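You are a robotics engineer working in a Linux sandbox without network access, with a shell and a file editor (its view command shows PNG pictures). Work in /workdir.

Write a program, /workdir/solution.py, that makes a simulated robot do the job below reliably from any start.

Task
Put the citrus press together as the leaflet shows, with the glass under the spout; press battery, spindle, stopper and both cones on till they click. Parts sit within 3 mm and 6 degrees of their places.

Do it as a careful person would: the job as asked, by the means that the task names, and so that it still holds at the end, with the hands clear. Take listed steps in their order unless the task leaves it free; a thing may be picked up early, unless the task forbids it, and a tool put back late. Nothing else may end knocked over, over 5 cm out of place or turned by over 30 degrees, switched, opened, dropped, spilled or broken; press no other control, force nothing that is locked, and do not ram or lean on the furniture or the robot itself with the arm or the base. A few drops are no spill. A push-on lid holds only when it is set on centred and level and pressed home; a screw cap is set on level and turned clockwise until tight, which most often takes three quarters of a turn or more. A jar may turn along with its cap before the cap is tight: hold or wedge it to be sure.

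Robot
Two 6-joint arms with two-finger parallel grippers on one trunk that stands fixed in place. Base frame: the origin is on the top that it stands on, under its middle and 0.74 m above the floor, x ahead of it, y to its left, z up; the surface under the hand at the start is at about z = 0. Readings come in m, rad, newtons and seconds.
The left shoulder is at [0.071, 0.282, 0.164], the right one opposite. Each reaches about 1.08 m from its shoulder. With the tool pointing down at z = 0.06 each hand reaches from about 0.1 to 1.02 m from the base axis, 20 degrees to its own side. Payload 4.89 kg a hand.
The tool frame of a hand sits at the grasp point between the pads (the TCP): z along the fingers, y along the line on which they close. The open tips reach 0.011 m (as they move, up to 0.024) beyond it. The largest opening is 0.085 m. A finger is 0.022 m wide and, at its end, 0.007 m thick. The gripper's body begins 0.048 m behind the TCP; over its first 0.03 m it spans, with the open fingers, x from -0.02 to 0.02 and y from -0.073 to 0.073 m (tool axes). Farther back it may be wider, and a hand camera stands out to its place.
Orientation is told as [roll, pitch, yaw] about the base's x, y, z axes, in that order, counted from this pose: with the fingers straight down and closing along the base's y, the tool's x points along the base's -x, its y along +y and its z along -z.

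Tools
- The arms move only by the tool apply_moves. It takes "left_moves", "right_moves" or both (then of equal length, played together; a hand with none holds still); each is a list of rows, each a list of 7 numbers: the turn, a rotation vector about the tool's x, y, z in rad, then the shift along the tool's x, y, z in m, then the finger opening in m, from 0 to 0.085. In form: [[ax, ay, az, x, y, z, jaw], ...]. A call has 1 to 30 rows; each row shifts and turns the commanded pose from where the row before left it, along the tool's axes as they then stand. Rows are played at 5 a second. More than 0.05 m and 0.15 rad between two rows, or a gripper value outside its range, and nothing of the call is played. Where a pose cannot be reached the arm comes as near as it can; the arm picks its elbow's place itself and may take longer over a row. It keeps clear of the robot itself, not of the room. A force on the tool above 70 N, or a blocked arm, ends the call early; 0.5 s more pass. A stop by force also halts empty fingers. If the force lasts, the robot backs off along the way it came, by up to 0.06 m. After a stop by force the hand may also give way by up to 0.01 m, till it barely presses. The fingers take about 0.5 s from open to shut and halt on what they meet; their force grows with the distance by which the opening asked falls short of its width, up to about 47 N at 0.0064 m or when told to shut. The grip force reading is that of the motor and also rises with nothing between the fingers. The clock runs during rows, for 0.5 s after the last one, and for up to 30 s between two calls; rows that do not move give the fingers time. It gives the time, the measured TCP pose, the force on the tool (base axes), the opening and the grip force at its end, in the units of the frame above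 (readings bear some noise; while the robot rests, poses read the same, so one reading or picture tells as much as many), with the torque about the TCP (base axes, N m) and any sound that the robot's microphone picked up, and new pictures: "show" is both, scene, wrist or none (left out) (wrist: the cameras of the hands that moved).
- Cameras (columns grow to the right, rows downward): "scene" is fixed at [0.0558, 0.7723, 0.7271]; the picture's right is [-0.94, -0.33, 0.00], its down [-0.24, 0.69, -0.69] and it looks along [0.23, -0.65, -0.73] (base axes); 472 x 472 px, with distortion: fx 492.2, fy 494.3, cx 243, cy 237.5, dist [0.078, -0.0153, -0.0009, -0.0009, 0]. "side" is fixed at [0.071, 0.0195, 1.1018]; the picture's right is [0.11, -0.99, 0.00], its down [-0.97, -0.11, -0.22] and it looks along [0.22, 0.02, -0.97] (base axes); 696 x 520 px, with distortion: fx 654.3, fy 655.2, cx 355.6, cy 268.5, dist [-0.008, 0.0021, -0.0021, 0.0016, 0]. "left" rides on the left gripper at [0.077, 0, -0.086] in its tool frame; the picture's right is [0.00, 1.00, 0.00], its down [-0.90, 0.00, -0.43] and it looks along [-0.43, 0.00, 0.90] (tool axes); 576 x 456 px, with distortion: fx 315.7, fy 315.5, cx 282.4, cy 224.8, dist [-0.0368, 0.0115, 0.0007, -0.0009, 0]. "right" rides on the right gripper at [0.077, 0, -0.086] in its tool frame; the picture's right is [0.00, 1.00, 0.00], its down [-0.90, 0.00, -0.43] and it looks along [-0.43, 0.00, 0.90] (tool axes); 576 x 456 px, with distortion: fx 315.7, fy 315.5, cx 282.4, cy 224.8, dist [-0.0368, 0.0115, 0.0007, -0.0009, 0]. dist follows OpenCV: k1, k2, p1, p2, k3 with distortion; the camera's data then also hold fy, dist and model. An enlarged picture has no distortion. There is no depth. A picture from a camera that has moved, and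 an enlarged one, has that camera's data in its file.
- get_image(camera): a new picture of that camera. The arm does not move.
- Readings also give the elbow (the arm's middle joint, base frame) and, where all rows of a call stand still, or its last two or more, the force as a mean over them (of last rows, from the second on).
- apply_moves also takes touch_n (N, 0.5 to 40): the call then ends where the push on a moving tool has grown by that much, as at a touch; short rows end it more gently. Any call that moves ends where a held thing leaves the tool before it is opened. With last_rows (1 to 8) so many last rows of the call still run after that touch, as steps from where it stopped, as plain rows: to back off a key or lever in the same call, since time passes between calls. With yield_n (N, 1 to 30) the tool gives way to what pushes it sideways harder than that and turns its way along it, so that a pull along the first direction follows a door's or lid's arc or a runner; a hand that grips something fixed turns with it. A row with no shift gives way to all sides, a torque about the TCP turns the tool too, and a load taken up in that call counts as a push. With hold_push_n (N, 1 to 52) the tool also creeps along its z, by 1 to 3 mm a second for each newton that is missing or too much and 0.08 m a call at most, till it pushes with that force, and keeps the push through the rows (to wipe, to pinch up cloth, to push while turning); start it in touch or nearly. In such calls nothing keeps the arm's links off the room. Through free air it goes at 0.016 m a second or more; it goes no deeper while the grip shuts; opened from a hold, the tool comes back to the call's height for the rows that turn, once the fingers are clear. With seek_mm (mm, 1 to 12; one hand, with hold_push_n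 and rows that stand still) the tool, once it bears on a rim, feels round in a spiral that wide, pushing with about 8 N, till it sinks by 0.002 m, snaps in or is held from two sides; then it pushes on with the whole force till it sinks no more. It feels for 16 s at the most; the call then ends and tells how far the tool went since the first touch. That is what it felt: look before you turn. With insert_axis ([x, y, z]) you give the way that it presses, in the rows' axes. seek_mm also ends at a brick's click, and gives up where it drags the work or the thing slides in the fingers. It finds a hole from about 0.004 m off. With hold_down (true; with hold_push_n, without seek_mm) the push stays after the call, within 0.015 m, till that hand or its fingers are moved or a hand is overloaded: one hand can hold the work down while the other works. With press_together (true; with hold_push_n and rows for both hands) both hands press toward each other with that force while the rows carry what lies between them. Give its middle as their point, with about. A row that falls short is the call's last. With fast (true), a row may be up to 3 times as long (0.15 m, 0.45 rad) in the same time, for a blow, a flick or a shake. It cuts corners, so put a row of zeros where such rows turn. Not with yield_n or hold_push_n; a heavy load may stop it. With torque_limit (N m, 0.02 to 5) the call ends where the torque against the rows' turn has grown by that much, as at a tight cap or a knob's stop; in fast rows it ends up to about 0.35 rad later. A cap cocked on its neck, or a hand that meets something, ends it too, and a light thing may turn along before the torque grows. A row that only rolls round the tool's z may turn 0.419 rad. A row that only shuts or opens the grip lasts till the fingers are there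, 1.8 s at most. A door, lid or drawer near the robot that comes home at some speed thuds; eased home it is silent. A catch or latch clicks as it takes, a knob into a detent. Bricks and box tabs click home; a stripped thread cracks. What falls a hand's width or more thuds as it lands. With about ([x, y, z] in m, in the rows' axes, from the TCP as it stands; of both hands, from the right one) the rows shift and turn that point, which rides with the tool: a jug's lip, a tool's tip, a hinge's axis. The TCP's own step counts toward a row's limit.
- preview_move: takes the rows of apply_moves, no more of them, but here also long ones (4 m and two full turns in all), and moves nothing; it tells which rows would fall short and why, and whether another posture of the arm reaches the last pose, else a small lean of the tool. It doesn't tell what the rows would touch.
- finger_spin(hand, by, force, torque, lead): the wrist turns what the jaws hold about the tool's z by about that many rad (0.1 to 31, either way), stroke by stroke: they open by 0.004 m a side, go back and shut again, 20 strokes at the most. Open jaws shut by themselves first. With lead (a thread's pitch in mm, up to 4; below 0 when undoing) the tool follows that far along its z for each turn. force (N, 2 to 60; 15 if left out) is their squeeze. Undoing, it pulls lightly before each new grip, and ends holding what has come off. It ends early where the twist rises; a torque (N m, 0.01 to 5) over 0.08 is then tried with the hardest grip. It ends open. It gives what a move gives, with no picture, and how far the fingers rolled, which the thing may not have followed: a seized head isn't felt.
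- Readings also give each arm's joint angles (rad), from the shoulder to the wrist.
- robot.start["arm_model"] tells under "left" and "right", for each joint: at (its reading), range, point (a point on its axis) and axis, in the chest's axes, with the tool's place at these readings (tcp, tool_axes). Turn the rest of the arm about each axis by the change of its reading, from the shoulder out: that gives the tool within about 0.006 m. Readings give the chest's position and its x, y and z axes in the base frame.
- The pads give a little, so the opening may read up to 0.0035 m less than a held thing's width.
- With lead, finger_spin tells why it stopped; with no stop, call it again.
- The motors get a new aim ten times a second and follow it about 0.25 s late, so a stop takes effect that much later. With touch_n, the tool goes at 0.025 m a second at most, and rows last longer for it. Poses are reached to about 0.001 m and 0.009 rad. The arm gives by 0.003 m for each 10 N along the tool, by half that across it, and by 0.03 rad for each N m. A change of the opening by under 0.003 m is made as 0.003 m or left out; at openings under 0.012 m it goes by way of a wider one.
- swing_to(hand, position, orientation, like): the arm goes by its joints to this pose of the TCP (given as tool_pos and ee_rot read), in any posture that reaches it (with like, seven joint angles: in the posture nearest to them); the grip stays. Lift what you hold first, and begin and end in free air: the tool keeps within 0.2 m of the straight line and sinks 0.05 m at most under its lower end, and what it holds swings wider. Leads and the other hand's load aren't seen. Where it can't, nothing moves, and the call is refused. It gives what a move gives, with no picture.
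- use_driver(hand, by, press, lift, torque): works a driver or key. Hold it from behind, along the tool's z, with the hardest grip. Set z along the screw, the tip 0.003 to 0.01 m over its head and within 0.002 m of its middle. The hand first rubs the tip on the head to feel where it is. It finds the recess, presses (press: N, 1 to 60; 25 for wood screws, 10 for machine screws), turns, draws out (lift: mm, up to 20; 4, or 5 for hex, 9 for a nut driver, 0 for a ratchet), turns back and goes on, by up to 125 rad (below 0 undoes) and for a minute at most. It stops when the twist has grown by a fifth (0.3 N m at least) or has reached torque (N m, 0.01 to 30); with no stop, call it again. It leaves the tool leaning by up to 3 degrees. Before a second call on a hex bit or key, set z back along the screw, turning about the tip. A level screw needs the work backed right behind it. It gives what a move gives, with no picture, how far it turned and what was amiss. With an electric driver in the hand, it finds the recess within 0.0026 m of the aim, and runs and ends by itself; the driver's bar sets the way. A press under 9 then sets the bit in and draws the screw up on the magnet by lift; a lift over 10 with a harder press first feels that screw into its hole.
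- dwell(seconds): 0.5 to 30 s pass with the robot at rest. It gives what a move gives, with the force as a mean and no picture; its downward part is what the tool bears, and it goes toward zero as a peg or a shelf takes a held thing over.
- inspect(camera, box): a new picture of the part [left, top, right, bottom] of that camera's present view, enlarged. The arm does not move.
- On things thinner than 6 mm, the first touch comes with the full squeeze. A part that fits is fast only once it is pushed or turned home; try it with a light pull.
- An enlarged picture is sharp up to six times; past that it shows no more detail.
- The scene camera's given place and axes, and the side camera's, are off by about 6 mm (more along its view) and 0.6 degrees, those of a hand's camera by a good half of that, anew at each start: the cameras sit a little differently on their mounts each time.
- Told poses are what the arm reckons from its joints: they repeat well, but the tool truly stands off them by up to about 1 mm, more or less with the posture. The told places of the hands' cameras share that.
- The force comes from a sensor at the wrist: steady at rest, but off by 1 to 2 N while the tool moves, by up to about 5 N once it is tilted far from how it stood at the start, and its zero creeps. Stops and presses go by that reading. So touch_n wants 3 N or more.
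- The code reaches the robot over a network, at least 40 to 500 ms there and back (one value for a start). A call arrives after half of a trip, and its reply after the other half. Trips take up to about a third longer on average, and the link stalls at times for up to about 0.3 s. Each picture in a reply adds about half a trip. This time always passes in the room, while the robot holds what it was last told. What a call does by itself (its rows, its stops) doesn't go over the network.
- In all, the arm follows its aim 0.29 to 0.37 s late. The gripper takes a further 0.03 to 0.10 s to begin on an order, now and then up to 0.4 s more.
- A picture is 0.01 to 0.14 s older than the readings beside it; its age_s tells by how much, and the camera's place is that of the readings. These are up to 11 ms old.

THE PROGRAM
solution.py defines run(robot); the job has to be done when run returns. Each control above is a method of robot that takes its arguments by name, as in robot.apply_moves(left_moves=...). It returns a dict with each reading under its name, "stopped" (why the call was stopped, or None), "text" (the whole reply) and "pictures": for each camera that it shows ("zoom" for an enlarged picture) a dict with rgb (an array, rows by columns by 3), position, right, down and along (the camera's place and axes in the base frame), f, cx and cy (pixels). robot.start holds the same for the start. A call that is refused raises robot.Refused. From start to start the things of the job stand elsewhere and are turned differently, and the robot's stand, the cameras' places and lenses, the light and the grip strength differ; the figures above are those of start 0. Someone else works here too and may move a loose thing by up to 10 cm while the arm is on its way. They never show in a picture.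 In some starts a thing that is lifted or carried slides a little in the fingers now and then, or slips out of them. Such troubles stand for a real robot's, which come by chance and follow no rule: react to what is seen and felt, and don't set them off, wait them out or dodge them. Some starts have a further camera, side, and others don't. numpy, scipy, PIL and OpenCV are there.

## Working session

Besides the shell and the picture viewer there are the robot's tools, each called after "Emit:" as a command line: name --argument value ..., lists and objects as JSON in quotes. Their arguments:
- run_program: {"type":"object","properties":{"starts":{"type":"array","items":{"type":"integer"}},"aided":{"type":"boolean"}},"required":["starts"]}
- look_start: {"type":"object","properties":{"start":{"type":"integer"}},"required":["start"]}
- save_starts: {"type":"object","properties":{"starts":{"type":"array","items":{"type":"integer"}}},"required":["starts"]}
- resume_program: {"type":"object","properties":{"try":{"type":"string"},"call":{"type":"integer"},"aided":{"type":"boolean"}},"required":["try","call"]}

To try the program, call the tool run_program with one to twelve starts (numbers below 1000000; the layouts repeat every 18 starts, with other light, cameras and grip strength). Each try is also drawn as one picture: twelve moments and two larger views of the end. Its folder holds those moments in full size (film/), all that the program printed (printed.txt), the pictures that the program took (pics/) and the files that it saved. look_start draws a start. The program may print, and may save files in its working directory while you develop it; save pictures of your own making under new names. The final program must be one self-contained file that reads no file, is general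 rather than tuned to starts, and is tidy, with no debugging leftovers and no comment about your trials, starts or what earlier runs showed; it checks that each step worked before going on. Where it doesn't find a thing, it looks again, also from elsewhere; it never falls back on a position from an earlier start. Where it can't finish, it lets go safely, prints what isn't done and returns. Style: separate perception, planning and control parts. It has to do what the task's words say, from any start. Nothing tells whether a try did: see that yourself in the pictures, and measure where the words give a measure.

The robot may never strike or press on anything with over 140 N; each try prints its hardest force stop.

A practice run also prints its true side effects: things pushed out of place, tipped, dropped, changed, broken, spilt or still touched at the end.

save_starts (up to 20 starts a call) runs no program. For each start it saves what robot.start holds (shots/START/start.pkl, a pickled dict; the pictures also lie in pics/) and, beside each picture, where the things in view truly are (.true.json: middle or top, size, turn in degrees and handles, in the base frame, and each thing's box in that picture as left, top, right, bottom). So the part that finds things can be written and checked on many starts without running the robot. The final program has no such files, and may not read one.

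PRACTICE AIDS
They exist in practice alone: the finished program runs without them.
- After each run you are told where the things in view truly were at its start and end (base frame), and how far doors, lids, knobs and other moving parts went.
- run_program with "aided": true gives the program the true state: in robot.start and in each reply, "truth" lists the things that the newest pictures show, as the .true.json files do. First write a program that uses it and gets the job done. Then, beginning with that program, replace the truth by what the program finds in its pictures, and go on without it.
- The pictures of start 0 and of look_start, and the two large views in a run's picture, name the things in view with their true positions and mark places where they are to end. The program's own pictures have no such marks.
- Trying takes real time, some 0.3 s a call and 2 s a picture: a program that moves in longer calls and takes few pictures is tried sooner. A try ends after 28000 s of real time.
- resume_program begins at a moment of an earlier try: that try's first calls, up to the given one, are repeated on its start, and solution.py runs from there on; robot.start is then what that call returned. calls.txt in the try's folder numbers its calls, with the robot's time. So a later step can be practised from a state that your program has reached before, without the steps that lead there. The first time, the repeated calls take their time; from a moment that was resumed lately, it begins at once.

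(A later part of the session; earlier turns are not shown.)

```bash
cd /workdir/dev && cat t2.py && cat t4.py && cat build.sh && wc -l s*.py
```

```text
from load import *
for s in map(int,sys.argv[1:]):
    w=survey_world(s);T=truth(s);pl=Planner(w,start_of(s));print(s,end=' ')
    for p in PARTS:
        t0=time.time();pose=w.loose[p.name]
        if np.abs(apply(pose,p.shape.middle)-T[p.name]['centre']).max()>0.005: print('WRONG',end=' ')
        o=''
        for k in range(4):
            t=GraspPlanner(pl,p).plan(pose)
            o+='NONE' if t is None else '%s%.1f %d/%d%s'%(t.hand[0],t.cost,np.degrees(np.arccos(min(1,-t.pick[2,2]))),np.degrees(np.arccos(min(1,-t.place[2,2]))),'' if t.opening-t.grip.width*MM>0.012 else 'n')
            if t is None or t.rest is None: break
            pose=t.rest;o+='>'
        if t is None or t.cost>2 or k: print(p.name[:3],o,'(%.0fs)'%(time.time()-t0) if time.time()-t0>4 else '',end='|')
        del w.loose[p.name];w.fitted[p.name]=frame(np.array(p.seat)*MM)
    print(flush=True)
from load import *
for s in map(int,sys.argv[1:]):
    t0=time.time();w=survey_world(s,True);T=truth(s);b=max(w.boards,key=lambda b:b[1,3])
    print(s,sorted((apply(inv(b),x[:3,3])[:2]/MM).round().tolist() for x in w.sockets),*SC.values(),[n for n,p in w.loose.items() if np.abs(apply(p,PART[n].shape.middle)-T[n]['centre']).max()>0.006],round(time.time()-t0),flush=True)
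#!/bin/bash
# build.sh: dev build; build.sh RUN CALL [last part]: dev build for resuming; FINAL=1 build.sh: without the DEV lines
cd /workdir/dev
if [ -n "$FINAL" ]; then cat s[1-9]*_*.py | grep -v '# DEV$' > ../solution.py; else cat s[1-9]*_*.py dev.py $X > ../solution.py; fi
if [ -n "$1" ]; then d=$(ls -d /workdir/runs/*$1* | head -1); sed -i "s|_RESUME = None  # RESUME|_RESUME = ('$d', $2${3:+, '$3'})|" ../solution.py; fi
python3 -m py_compile ../solution.py && wc -l ../solution.py; rm -rf ../__pycache__
   285 s1_geometry.py
   259 s2_parts.py
   522 s3_perception.py
   511 s4_planning.py
   152 s5_control.py
   172 s6_scout.py
   340 s7_job.py
    10 scores.py
     5 sv.py
  2256 total
```

```bash
cd /workdir/dev && (./r t2.py 18 19 20 21 22 23 24 25 26 > /tmp/t2a.txt 2>&1 &) ; (./r t2.py 27 28 29 30 31 32 33 34 35 > /tmp/t2b.txt 2>&1 &) ; cat s1_geometry.py s2_parts.py
```

```text
import math
from dataclasses import dataclass
from functools import cache, cached_property
from itertools import product

import cv2
import numpy as np
from scipy.optimize import least_squares
from scipy.spatial.transform import Rotation

# ======================================================================================
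# Geometry: poses and solids
# ======================================================================================

MM = 0.001
X, Y, Z = np.eye(3)
DOWN = np.diag([-1.0, 1.0, -1.0])       # tool axes with the fingers straight down
HANDS = ("left", "right")


def rot(vector):
    return cv2.Rodrigues(np.asarray(vector, float))[0]


def rotvec(matrix):
    return Rotation.from_matrix(matrix).as_rotvec()


def unit(v):
    v = np.asarray(v, float)
    return v / np.maximum(np.linalg.norm(v, axis=-1, keepdims=True), 1e-12)


def wrap(angle):
    return (angle + np.pi) % (2 * np.pi) - np.pi


def frame(position=(0, 0, 0), axes=np.eye(3)):
    pose = np.eye(4)
    pose[:3, :3], pose[:3, 3] = axes, position
    return pose


def inv(pose):
    return frame(-pose[:3, :3].T @ pose[:3, 3], pose[:3, :3].T)


def apply(pose, points):
    return np.asarray(points, float) @ pose[:3, :3].T + pose[:3, 3]


def shifted(pose, offset):
    return frame(pose[:3, 3] + offset, pose[:3, :3])


def turned(pose, vector, about):
    """The pose after a turn by a rotation vector about a point, both in the outer frame."""
    turn = rot(vector)
    return frame(about + turn @ (pose[:3, 3] - about), turn @ pose[:3, :3])


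def angle_between(a, b):
    return math.atan2(np.linalg.norm(np.cross(a, b)), np.dot(a, b))


def turn_between(a, b):
    """The shortest rotation vector that takes direction a to direction b."""
    axis = np.cross(a, b)
    if np.linalg.norm(axis) < 1e-9:
        axis = np.cross(a, X if abs(a[0]) < 0.9 else Y)
    return unit(axis) * angle_between(a, b)


def heading(vector):
    return math.atan2(vector[1], vector[0])


def gap(a, b):
    """Distance and angle between two poses."""
    return np.linalg.norm(a[:3, 3] - b[:3, 3]), np.linalg.norm(rotvec(a[:3, :3].T @ b[:3, :3]))


def between(a, b, share):
    turn = rot(share * rotvec(b[:3, :3] @ a[:3, :3].T))
    return frame(a[:3, 3] + share * (b[:3, 3] - a[:3, 3]), turn @ a[:3, :3])


def along_line(a, b, spacing):
    count = max(1, int(np.linalg.norm(b - a) / spacing))
    return a + np.outer((np.arange(count) + 0.5) / count, b - a)


def polygon_distance(points, corners):
    """Signed distance of 2D points from a closed polygon, below zero inside."""
    sides = np.roll(corners, -1, 0) - corners
    rel = points[:, None] - corners
    share = np.clip((rel * sides).sum(2) / np.maximum((sides ** 2).sum(1), 1e-12), 0, 1)
    distance = np.sqrt(((rel - share[..., None] * sides) ** 2).sum(2).min(1))
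    straddles = (rel[..., 1] < 0) != (rel[..., 1] < sides[:, 1])
    beside = (rel[..., 0] * sides[:, 1] - rel[..., 1] * sides[:, 0]) * sides[:, 1] < 0
    return np.where((straddles & beside).sum(1) % 2 == 1, -distance, distance)


class Lathe:
    """A solid of revolution about z.

    profile: its (radius, height) corners in mm, counter-clockwise. creases: the corners that
    show as a line even where they aren't on the silhouette. notch: half the angle of a gap at +x.
    """

    def __init__(self, profile, creases=(), centre=(0, 0), notch=0.0):
        self.profile = np.array(profile, float) * MM
        self.creases, self.notch = creases, notch
        self.centre = np.array([*centre, 0.0]) * MM
        self.sides = np.roll(self.profile, -1, 0) - self.profile
        self.normals = unit(self.sides[:, ::-1] * [1, -1])

    def outline(self, eye, spacing):
        """Points on the edges seen from eye: places, tangents and outward normals."""
        eye = eye - self.centre
        reach, bearing = math.hypot(eye[0], eye[1]), heading(eye)
        pieces = []
        for k, (r, z) in enumerate(self.profile):
            if r <= 0:
                continue
            count = max(8, int(2 * np.pi * r / spacing))
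            angles = (np.arange(count) + 0.5) * 2 * np.pi / count
            before, after = self.normals[k - 1], self.normals[k]
            ray = np.stack([reach * np.cos(angles - bearing) - r, np.full(count, eye[2] - z)], 1)
            convex = before[0] * after[1] - before[1] * after[0] > 0
            silhouette = ((ray @ before > 0) != (ray @ after > 0)) & convex
            keep = silhouette | ((k in self.creases) & (ray @ before > 0) & (ray @ after > 0))
            out = np.stack([np.cos(angles), np.sin(angles), np.zeros(count)], 1)[keep]
            middle = unit(before + after)
            pieces.append((r * out + z * Z, out[:, [1, 0, 2]] * [-1, 1, 0], middle[0] * out + middle[1] * Z))
        for (r, z), side, (nr, nz) in zip(self.profile, self.sides, self.normals):
            if nr < 1e-3 or np.linalg.norm(side) < spacing / 2:
                continue
            cosine = (nr * r - nz * (eye[2] - z)) / (nr * reach + 1e-12)
            for sign in (1, -1) if abs(cosine) < 1 else ():
                angle = bearing + sign * math.acos(cosine)
                out = np.array([math.cos(angle), math.sin(angle), 0])
                start, step = r * out + z * Z, side[0] * out + side[1] * Z
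                places = along_line(start, start + step, spacing)
                ones = np.ones((len(places), 1))
                pieces.append((places, ones * unit(step), ones * (nr * out + nz * Z)))
        places, tangents, normals = (np.concatenate(a) for a in zip(*pieces))
        keep = np.abs(np.arctan2(places[:, 1], places[:, 0])) >= self.notch
        return places[keep] + self.centre, tangents[keep], normals[keep]

    def hides(self, points, eye):
        start, ray = (points - self.centre)[:, None], (eye - points)[:, None]
        (r0, z0), (nr, nz) = self.profile.T, self.normals.T
        flat = np.abs(nr) < 1e-6
        p, q = nr * r0 - nz * (start[..., 2] - z0), -nz * ray[..., 2]
        a = nr ** 2 * (ray[..., :2] ** 2).sum(2) - q * q
        b = nr ** 2 * (ray[..., :2] * start[..., :2]).sum(2) - p * q
        c = nr ** 2 * (start[..., :2] ** 2).sum(2) - p * p
        disc = np.where(flat, 0.0, b * b - a * c)
        root, hidden = np.sqrt(np.maximum(disc, 0)), np.zeros(len(points), bool)
        for sign in (1, -1):
            t = (sign * root - b) / np.where(np.abs(a) < 1e-14, 1e-14, a)
            hit = start + t[..., None] * ray
            dr, dz = np.hypot(hit[..., 0], hit[..., 1]) - r0, hit[..., 2] - z0
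            share = (dr * self.sides[:, 0] + dz * self.sides[:, 1]) / (self.sides ** 2).sum(1)
            on_side = (disc >= 0) & (share >= 0) & (share <= 1) & (np.abs(dr * nr + dz * nz) < 1e-5)
            hidden |= (on_side & (t > 0) & (t < 1)).any(1)
        return hidden

    def distance(self, points):
        rel = points - self.centre
        return polygon_distance(np.stack([np.hypot(rel[:, 0], rel[:, 1]), rel[:, 2]], 1), self.profile)

    def corners(self):
        angles = np.linspace(0, 2 * np.pi, 24, endpoint=False)
        out = np.stack([np.cos(angles), np.sin(angles), 0 * angles], 1)
        return np.concatenate([r * out + z * Z for r, z in self.profile if r > 0]) + self.centre


class Prism:
    """A convex upright prism: corners in mm, counter-clockwise, between two heights.

    rounding: the radius of its edges, by which its silhouette draws in.
    """

    def __init__(self, corners, bottom, top, creases=True, rounding=0.0):
        self.plan, self.bottom, self.top = np.array(corners, float) * MM, bottom * MM, top * MM
        self.creases, self.rounding = creases, rounding * MM
        sides = np.roll(self.plan, -1, 0) - self.plan
        walls = unit(np.c_[sides[:, 1], -sides[:, 0], np.zeros(len(sides))])
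        self.normals = np.r_[walls, [Z, -Z]]
        self.offsets = np.r_[(walls[:, :2] * self.plan).sum(1), self.top, -self.bottom]

    def outline(self, eye, spacing):
        count, pieces = len(self.plan), []
        facing = self.normals @ eye > self.offsets
        for k in range(count):
            a, b = self.plan[k], self.plan[(k + 1) % count]
            for start, end, other in (((*a, self.top), (*b, self.top), count),
                                      ((*a, self.bottom), (*b, self.bottom), count + 1),
                                      ((*a, self.bottom), (*a, self.top), (k - 1) % count)):
                if facing[k] != facing[other] or (self.creases and facing[k]):
                    start, end = np.array(start), np.array(end)
                    places = along_line(start, end, spacing)
                    ones = np.ones((len(places), 1))
                    pieces.append((places, ones * unit(end - start), ones * (self.normals[k] + self.normals[other])))
        places, tangents, corners = (np.concatenate(a) for a in zip(*pieces))
        outward = unit(np.cross(tangents, places - eye))
        outward *= np.sign((outward * corners).sum(1, keepdims=True))
        return places + self.rounding * (outward - corners), tangents, unit(corners)

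    def hides(self, points, eye):
        rate = (eye - points) @ self.normals.T
        t = (self.offsets - self.rounding / 3 - points @ self.normals.T) / np.where(np.abs(rate) < 1e-12, 1e-12, rate)
        enter, leave = np.where(rate < 0, t, 0).max(1), np.where(rate >= 0, t, 1).min(1)
        return np.maximum(enter, 0) < np.minimum(leave, 1)

    def distance(self, points):
        beyond = points @ self.normals.T - self.offsets
        side, end = beyond[:, :-2].max(1), beyond[:, -2:].max(1)
        return np.hypot(np.maximum(side, 0), np.maximum(end, 0)) + np.minimum(np.maximum(side, end), 0)

    def corners(self):
        rim = np.concatenate([np.linspace(a, b, 3, endpoint=False)
                              for a, b in zip(self.plan, np.roll(self.plan, -1, 0))])
        return np.concatenate([np.c_[rim, np.full(len(rim), z)] for z in (self.bottom, self.top)])


class Lines:
    """Straight edges, each from one point to another (mm), that always show and hide nothing."""

    def __init__(self, *ends):
        self.ends = np.array(ends, float) * MM

    def outline(self, eye, spacing):
        runs = [along_line(a, b, spacing) for a, b in self.ends]
        tangents = np.repeat(unit(self.ends[:, 1] - self.ends[:, 0]), [len(run) for run in runs], 0)
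        return np.concatenate(runs), tangents, 0 * tangents

    def hides(self, points, eye):
        return np.zeros(len(points), bool)

    def corners(self):
        return self.ends.reshape(-1, 3)


def box(xs, ys, zs, **more):
    return Prism([(xs[0], ys[0]), (xs[1], ys[0]), (xs[1], ys[1]), (xs[0], ys[1])], *zs, **more)


def cylinder(radius, bottom, top, **more):
    return Lathe([(0, bottom), (radius, bottom), (radius, top), (0, top)], **more)


class Shape:
    """A union of solids in a frame of its own.

    tints: the colours of its first solids. clear: the solids that hide nothing. flutes: how far
    its true outline wavers about theirs (mm).
    """

    def __init__(self, *solids, tints=(), clear=(), flutes=0.0):
        self.solids, self.tints, self.flutes = solids, tints, flutes * MM
        self.opaque = [solid for k, solid in enumerate(solids) if k not in clear]
        self.points = np.concatenate([s.corners() for s in solids])
        self.low, self.high = self.points.min(0), self.points.max(0)
        self.middle = (self.low + self.high) / 2
        self.radius = np.linalg.norm(self.points - self.middle, axis=1).max()

    def outline(self, eye, spacing):
        """Points on the visible edges: places, tangents, outward normals and the solid of each."""
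        pieces = [solid.outline(eye, spacing) for solid in self.solids]
        owners = np.repeat(np.arange(len(pieces)), [len(piece[0]) for piece in pieces])
        places, tangents, normals = (np.concatenate(a) for a in zip(*pieces))
        keep = ~self.hides(places + 0.2 * MM * normals, eye)
        return places[keep], tangents[keep], normals[keep], owners[keep]

    def hides(self, points, eye):
        hidden = np.zeros(len(points), bool)
        for solid in self.opaque:
            hidden |= solid.hides(points, eye)
        return hidden

    def distance(self, points):
        return np.min([s.distance(points) for s in self.solids], 0)


# ======================================================================================
# The press and its parts (mm). Each part's frame has z up and its origin at the foot, as assembled.
# ======================================================================================

BOARD_TOP = 8 * MM

FOOT = [(-95.5, -22), (-93.5, -31), (-86, -39), (-30, -65), (30, -65), (122, -41.5), (133, -34),
        (137.5, -22)]
FOOT += [(x, -y) for x, y in reversed(FOOT)]

BASE = Shape(
    Prism(FOOT, 0.5, 11.5, creases=False),
    cylinder(60.9, 11.5, 99.7, creases=(1,)),
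    Lathe([(57, 99.7), (60.9, 99.7), (60.9, 105.4), (57, 105.4)], creases=(2, 3), notch=0.2),
    Lathe([(5.3, 99.7), (12.9, 99.7), (12.9, 105.4), (6.2, 105.4), (5.3, 104.5)], creases=(1, 4)),
    box((60, 69.8), (-9, 9), (93, 99.7)),
    box((-89.7, -86.2), (-24, 24), (11.5, 43.5), creases=False),
    box((-64.8, -61.3), (-24, 24), (11.5, 43.5), creases=False),
    box((-89.7, -61.3), (20.7, 24), (11.5, 43.5), creases=False),
    box((-89.7, -61.3), (-24, -20.7), (11.5, 43.5), creases=False),
    Lathe([(34.7, 11.5), (37, 11.5), (37, 14.7), (34.7, 14.7)], creases=(3,), centre=(100, 0)))

LEAFLET = Shape(Prism([(0, 0), (190, 0), (190, 262), (186, 265)], -210, 210), tints=("plain",))
LEAFLET_UPRIGHT = frame(axes=np.array([[1.0, 0, 0], [0, 0, -1], [0, 1, 0]]))
BOARD = Shape(box((-125, 125), (-145, 145), (0, 8), creases=False), tints=("plain",))
SOCKET = Shape(Lathe([(5.5, 0), (15, 0), (12.5, 13.5), (5.5, 13.5)], creases=(2, 3)))

ANY_PITCH = tuple(range(-180, 180, 10))
LEANING = tuple(range(-48, 49, 8))
SLANTING = tuple(sign * pitch for pitch in range(36, 61, 6) for sign in (1, -1))


@dataclass(frozen=True)
class Grip:
    """A place on a part that the pads can pinch (mm)."""
    width: float
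    low: float                  # the pads bear on the part from this height ...
    high: float                 # ... to this one
    wall: float = 0.0           # radius of the wall that is pinched; 0 for a grip right across
    azimuths: tuple = ()        # closing directions in degrees; none where any will do
    pitches: tuple = LEANING    # angles of the fingers from the part's downward axis, in degrees
    by_corner: bool = False     # with a corner of the pads, as a whole pad would wedge in the part
    squeeze: float = 10.0       # how far the opening asked falls short of the width
    plays: tuple = (15, 9, 5)   # how much wider the fingers may be on their way to it, the best first
    parting: float = 8.0        # how much wider they let go of it
    cost: float = 0.0

    @property
    def release(self):
        return (self.width + self.parting) * MM


@dataclass(frozen=True)
class Part:
    name: str
    shape: Shape
    seat: tuple                 # place of its origin in the base's frame (mm)
    grips: tuple
    onto: str = "base"          # the part that takes it
    rests: tuple = (0,)         # tilts of its axis at which it lies still, in degrees
    upsets: tuple = (180,)      # further ones, after a fall
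    stopovers: tuple = (0,)     # those in which it may be put down to change the grasp
    symmetry: int = 0           # how many turns about z look alike; 0 for a round part
    entry: float = 10.0         # how far above the end of its way in it first meets the press (mm)
    drop: tuple = ()            # where the fingers can't follow it home: it is let go so far aside and above (mm)
    clicks: bool = False
    shiny: bool = False         # from afar it shows by its highlight rather than by its outline
    turns_over: bool = False    # alike either way up

    @property
    def height(self):
        return self.shape.points[:, 2].max()


PARTS = (
    Part("battery", Shape(box((-10, 10), (-20, 20), (0, 52), creases=False, rounding=2),
                          box((-10, 10), (-20, 20), (52, 64), creases=False, rounding=2), tints=("blue", "dark")),
         (-75.5, 0, 15),
         (Grip(40, 42, 64, azimuths=(90, 270), pitches=ANY_PITCH),
          Grip(40, 21, 43, azimuths=(90, 270), pitches=ANY_PITCH, cost=1),
          Grip(20, 42, 64, azimuths=(0, 180), pitches=ANY_PITCH, cost=1)),
         rests=(0, 90, 180), upsets=(78, 102), stopovers=(0, 90), symmetry=2, entry=29, clicks=True),
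    Part("drip dish", Shape(Lathe([(0, 0), (32.2, 0), (32.9, 12.7), (30.1, 12.7), (30.1, 2.8), (0, 2.8)],
                                  creases=(2, 3, 4))),
         (100, 0, 12), (Grip(66, 3, 12.5),), entry=3),
    Part("glass", Shape(Lathe([(0, 0), (26, 0), (27.8, 71.6), (25, 71.6), (23, 6), (0, 6)], creases=(2, 3)),
                        cylinder(23, 5.9, 6), clear=(0, 1)),
         (100, 0, 15), (Grip(55, 48, 72, pitches=ANY_PITCH, squeeze=4),),
         upsets=(88.5, 180), entry=10),
    Part("spindle", Shape(Lathe([(0, 0), (3.8, 0), (4.9, 1.1), (4.9, 18), (8.9, 18), (8.9, 23), (5, 23),
                                 (5, 60.5), (3.5, 62), (0, 62)], creases=(1, 4, 5, 8))),
         (0, 0, 88), (Grip(10, 38, 60, pitches=ANY_PITCH), Grip(10, 26, 46, pitches=ANY_PITCH, cost=0.5),
                      Grip(10, 1, 16, pitches=ANY_PITCH, cost=2)),
         rests=(96,), upsets=(0, 78, 108), stopovers=(96,), entry=18, clicks=True, shiny=True),
    Part("seal ring", Shape(Lathe([(14.5, 0), (18, 0), (19, 1), (19, 7.7), (17.9, 8.8), (14.5, 8.8)],
                                  creases=(5,)), tints=("red",)),
         (0, 0, 100), (Grip(7, 0.8, 8, wall=15.5, pitches=SLANTING, by_corner=True, plays=(14, 9), parting=6),),
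         entry=36, drop=(7.2, 14), turns_over=True),
    Part("collector", Shape(
        Lathe([(20, 0), (55.8, 0), (55.8, 33.6), (52.9, 33.6), (52.9, 3), (22.9, 3), (22.9, 10.8),
               (14.1, 17.4), (10.9, 17.4), (10.9, 16), (20, 9)], creases=(2, 3, 6, 8)),
        box((55, 72), (-8, 8), (0.3, 9.6)),
        Lathe([(4.9, 0), (8.9, 0), (8.9, 13), (4.9, 13)], creases=(2, 3), centre=(80, 0))),
         (0, 0, 100), (Grip(3.5, 15, 34, wall=54.4, plays=(17, 11), parting=9.5),), symmetry=1, entry=6),
    Part("stopper", Shape(Lathe([(0, 0), (3.4, 0), (4.4, 1), (4.4, 11.2), (9.9, 11.2), (9.9, 22), (8.6, 23.4),
                                 (0, 23.4)]), tints=("red",)),
         (80, 0, 103), (Grip(20, 12, 22, pitches=ANY_PITCH),), "collector",
         rests=(0, 180), upsets=(64, 90), stopovers=(0, 90), entry=10, clicks=True),
    Part("sieve", Shape(Lathe([(12, 0), (49, 0), (50, 1), (50, 14), (57.7, 14), (57.7, 27), (54.9, 27),
                               (54.9, 17), (47, 17), (47, 3), (12, 3)], creases=(5, 6, 7, 8, 10))),
         (0, 0, 120), (Grip(3.5, 19, 27, wall=56.3, plays=(17, 11), parting=9.5),), "collector", entry=14),
    Part("small cone", Shape(Lathe([(0, 0), (25.9, 0), (25.9, 2.3), (21, 2.3), (20.7, 12), (16.5, 22.4),
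                                    (10.3, 30), (2, 37), (0, 37)], creases=(2,)), tints=("yellow",), flutes=0.5),
         (0, 0, 126), (Grip(42, 4, 14),), entry=24, clicks=True),
    Part("large cone", Shape(Lathe([(0, 0), (28.8, 0), (28.2, 8.2), (26.7, 17.7), (21.8, 27.2), (14, 38.5), (2, 48),
                                    (0, 48)]), tints=("orange",), flutes=0.8),
         (0, 0, 129), (Grip(57, 2.5, 12),), entry=34, clicks=True),
    Part("dust cover", Shape(Lathe([(0, 0), (54.1, 0), (53.1, 25.4), (43, 36), (31.2, 46), (0, 46)]),
                             Lathe([(0, 45.7), (9, 45.7), (10, 59.5), (7.5, 62), (0, 62)], creases=(2,)), clear=(0,)),
         (0, 0, 137), (Grip(20, 49, 60),), "sieve", entry=10),
)
PART = {part.name: part for part in PARTS}


def seat_pose(part, base):
    return base @ frame(np.array(part.seat) * MM)


# ======================================================================================
# The robot's build
# ======================================================================================

JAW_MAX = 0.085
CAMERA_MOUNT = frame((0.077, 0, -0.086), np.array([[0, -0.902, -0.431], [1, 0, 0], [0, -0.431, 0.902]])
                     / [1, math.hypot(0.902, 0.431), math.hypot(0.902, 0.431)])
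PAD_EDGES = Shape(Lines(*[[(x, side * y, z) for x, y, z in ends] for side in (1, -1) for ends in (
    ((11, 43.9, -25.4), (11, 43.9, 7)), ((11, 49.1, -25.4), (11, 49.1, 7)), ((11, 44.6, -26.4), (11, 48.4, -26.4)),
    ((-10.8, 42.55, -25.4), (-10.8, 42.55, 7)), ((-6, 42.55, 10.85), (6, 42.55, 10.85)))]))     # with the jaws open


def tip_reach(opening):
    """How far the fingertips stand beyond the TCP; they swing back as they open."""
    link = 0.06
    return 0.024 - link + math.sqrt(link ** 2 - (opening / 2 - 0.005) ** 2)


def finger_shape(opening):
    """The fingers as solids in the tool frame, for telling what they hide."""
    half, tip = opening / 2 / MM, tip_reach(opening) / MM
    solids = []
    for s in (1, -1):
        solids.append(box((-12, 12), sorted((s * (half - 0.3), s * (half + 9.5))), (tip - 40, tip + 1)))
        solids.append(box((-21, 21), sorted((s * (half + 1), s * (half + 33))), (tip - 75, tip - 33)))
    return Shape(*solids, box((-38, 38), (-40, 40), (-120, -62)))


@cache
def hand_spheres(opening):
    """The gripper and its camera as spheres in the tool frame: x, y, z, radius, margin to keep."""
    half, tip = opening / 2, tip_reach(opening)
    spheres = []
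    for s in (1, -1):
        for x, back in product((-0.0105, -0.005, 0, 0.005, 0.0105), (0.0005, 0.006, 0.013, 0.022, 0.032)):
            spheres += [(x, s * (half + out), tip - back, 0.0005, 0.0008) for out in (0.0005, 0.0061)]
        for x, (out, back) in product((-0.007, 0, 0.007), ((0.009, 0.004), (0.0113, 0.01), (0.0118, 0.019),
                                                           (0.012, 0.028))):
            spheres.append((x, s * (half + out), tip - back, 0.0005, 0.0005))
        for x in (-0.007, 0.007):
            spheres += [(x, s * (half + 0.008), tip - 0.038, 0.007, 0.0015),
                        (x, s * (half + 0.017), tip - 0.046, 0.007, 0.002),
                        (x, s * (half + 0.025), tip - 0.054, 0.008, 0.002),
                        (x, s * (half / 2 + 0.043), -0.064, 0.012, 0.003), (x, s * 0.052, -0.083, 0.016, 0.003)]
        for x in (-0.012, 0, 0.012):
            spheres += [(x, s * (half + 0.007), tip - 0.046, 0.008, 0.002),
                        (x, s * (half / 2 + 0.01), -0.058, 0.008, 0.002)]
        spheres += [(x, s * 0.018, -0.083, 0.02, 0.003) for x in (-0.014, 0.014)]
    spheres += [(0, 0, -0.108, 0.04, 0.004), (0, 0, -0.135, 0.042, 0.005), (0.05, 0, -0.11, 0.015, 0.006),
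                (0.081, 0, -0.095, 0.027, 0.008)]
    return np.array(spheres)


class Chain:
    """Kinematics of one arm, with the elbow up and the wrist as it stands at the start."""

    UPPER, FORE, OFFSET, WRIST, TOOL = 0.425, 0.392, 0.134, 0.1, 0.242

    def __init__(self, hand, start):
        model = start["arm_model"][hand]
        self.side = 1 if hand == "right" else -1
        self.shoulder = np.array(start["chest position"]) + model["point"][0]
        self.low, self.high = np.delete(np.array(model["range"]), 2, 0).T + [[0.05], [-0.05]]
        self.low[2], self.low[4], self.high[4] = 0.3, 0.3, np.pi - 0.3      # off the singular postures

    def joints_at(self, qs):
        """Sideways axis, elbow, three wrist points and tool poses for rows of joint angles."""
        qs = np.atleast_2d(qs)
        azimuth = self.side * qs[:, :1]
        ahead = np.cos(azimuth) * X + np.sin(azimuth) * Y
        aside = self.side * (np.cos(azimuth) * Y - np.sin(azimuth) * X)

        def leaning(angle):
            return np.sin(angle)[:, None] * ahead + np.cos(angle)[:, None] * Z

        elbow = self.shoulder + self.UPPER * leaning(qs[:, 1])
        first = elbow + self.FORE * leaning(qs[:, 1] + qs[:, 2])
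        second = first + self.OFFSET * aside
        lean = qs[:, 1] + qs[:, 2] - qs[:, 3] + np.pi / 2
        link = leaning(lean)
        third = second + self.WRIST * link
        tz = np.cos(qs[:, 4:5]) * aside + np.sin(qs[:, 4:5]) * leaning(lean + np.pi / 2)
        tx = -np.cos(qs[:, 5:]) * link - self.side * np.sin(qs[:, 5:]) * np.cross(tz, link)
        tools = np.tile(np.eye(4), (len(qs), 1, 1))
        tools[:, :3] = np.stack([tx, np.cross(tz, tx), tz, third + self.TOOL * tz], 2)
        return aside, elbow, first, second, third, tools

    def forward(self, qs):
        return self.joints_at(qs)[-1]

    def inverse(self, poses):
        """Joint angles for tool poses; rows of NaN where there are none."""
        poses = np.reshape(poses, (-1, 4, 4))
        tx, tz = poses[:, :3, 0], poses[:, :3, 2]
        third = poses[:, :3, 3] - self.TOOL * tz - self.shoulder
        reach = np.hypot(third[:, 0], third[:, 1])
        azimuth = (np.arctan2(third[:, 1], third[:, 0])
                   - self.side * np.arcsin(np.minimum(self.OFFSET / reach, 1)))[:, None]
        ahead = np.cos(azimuth) * X + np.sin(azimuth) * Y
        aside = self.side * (np.cos(azimuth) * Y - np.sin(azimuth) * X)
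        lean = np.arctan2((tz * ahead).sum(1), tz[:, 2]) - np.pi / 2
        link = np.sin(lean)[:, None] * ahead + np.cos(lean)[:, None] * Z
        second = third - self.WRIST * link
        out, up = (second * ahead).sum(1), second[:, 2]
        cosine = (out ** 2 + up ** 2 - self.UPPER ** 2 - self.FORE ** 2) / (2 * self.UPPER * self.FORE)
        bend = np.arccos(np.clip(cosine, -1, 1))
        lift = np.arctan2(out, up) - np.arctan2(self.FORE * np.sin(bend), self.UPPER + self.FORE * np.cos(bend))
        qs = np.stack([self.side * azimuth[:, 0], lift, bend, wrap(lift + bend + np.pi / 2 - lean - 1.8) + 1.8,
                       np.arccos(np.clip((tz * aside).sum(1), -1, 1)),
                       self.side * np.arctan2(-(tx * np.cross(tz, link)).sum(1), -(tx * link).sum(1))], 1)
        qs[(reach < self.OFFSET + 0.03) | (qs < self.low).any(1) | (qs > self.high).any(1)] = np.nan
        return qs

    def link_spheres(self, qs):
        """Spheres round the links, from the pedestal out: centres, radii, and the link of each."""
        aside, elbow, first, second, third, tools = self.joints_at(qs)
        shoulder = self.shoulder + 0 * elbow
        link, tz = (third - second) / self.WRIST, tools[:, :3, 2]
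        tubes = ((shoulder - 0.13 * Z, shoulder + 0.015 * Z, 0.072, 3, 0),
                 (shoulder + 0.08 * aside, shoulder + 0.16 * aside, 0.068, 2, 0),
                 (shoulder + 0.138 * aside, elbow + 0.138 * aside, 0.058, 9, 0),
                 (elbow, elbow + 0.16 * aside, 0.066, 4, 1),
                 (elbow + 0.007 * aside, first + 0.007 * aside, 0.047, 9, 1),
                 (first - 0.02 * aside, second, 0.047, 5, 2),
                 (second - 0.03 * link, third, 0.047, 4, 2),
                 (third - 0.03 * tz, third + 0.08 * tz, 0.046, 4, 3))
        centres = np.concatenate([np.linspace(a, b, n, axis=1) for a, b, _, n, _ in tubes], 1)
        counts = [tube[3] for tube in tubes]
        return centres, np.repeat([t[2] for t in tubes], counts), np.repeat([t[4] for t in tubes], counts), tools
```

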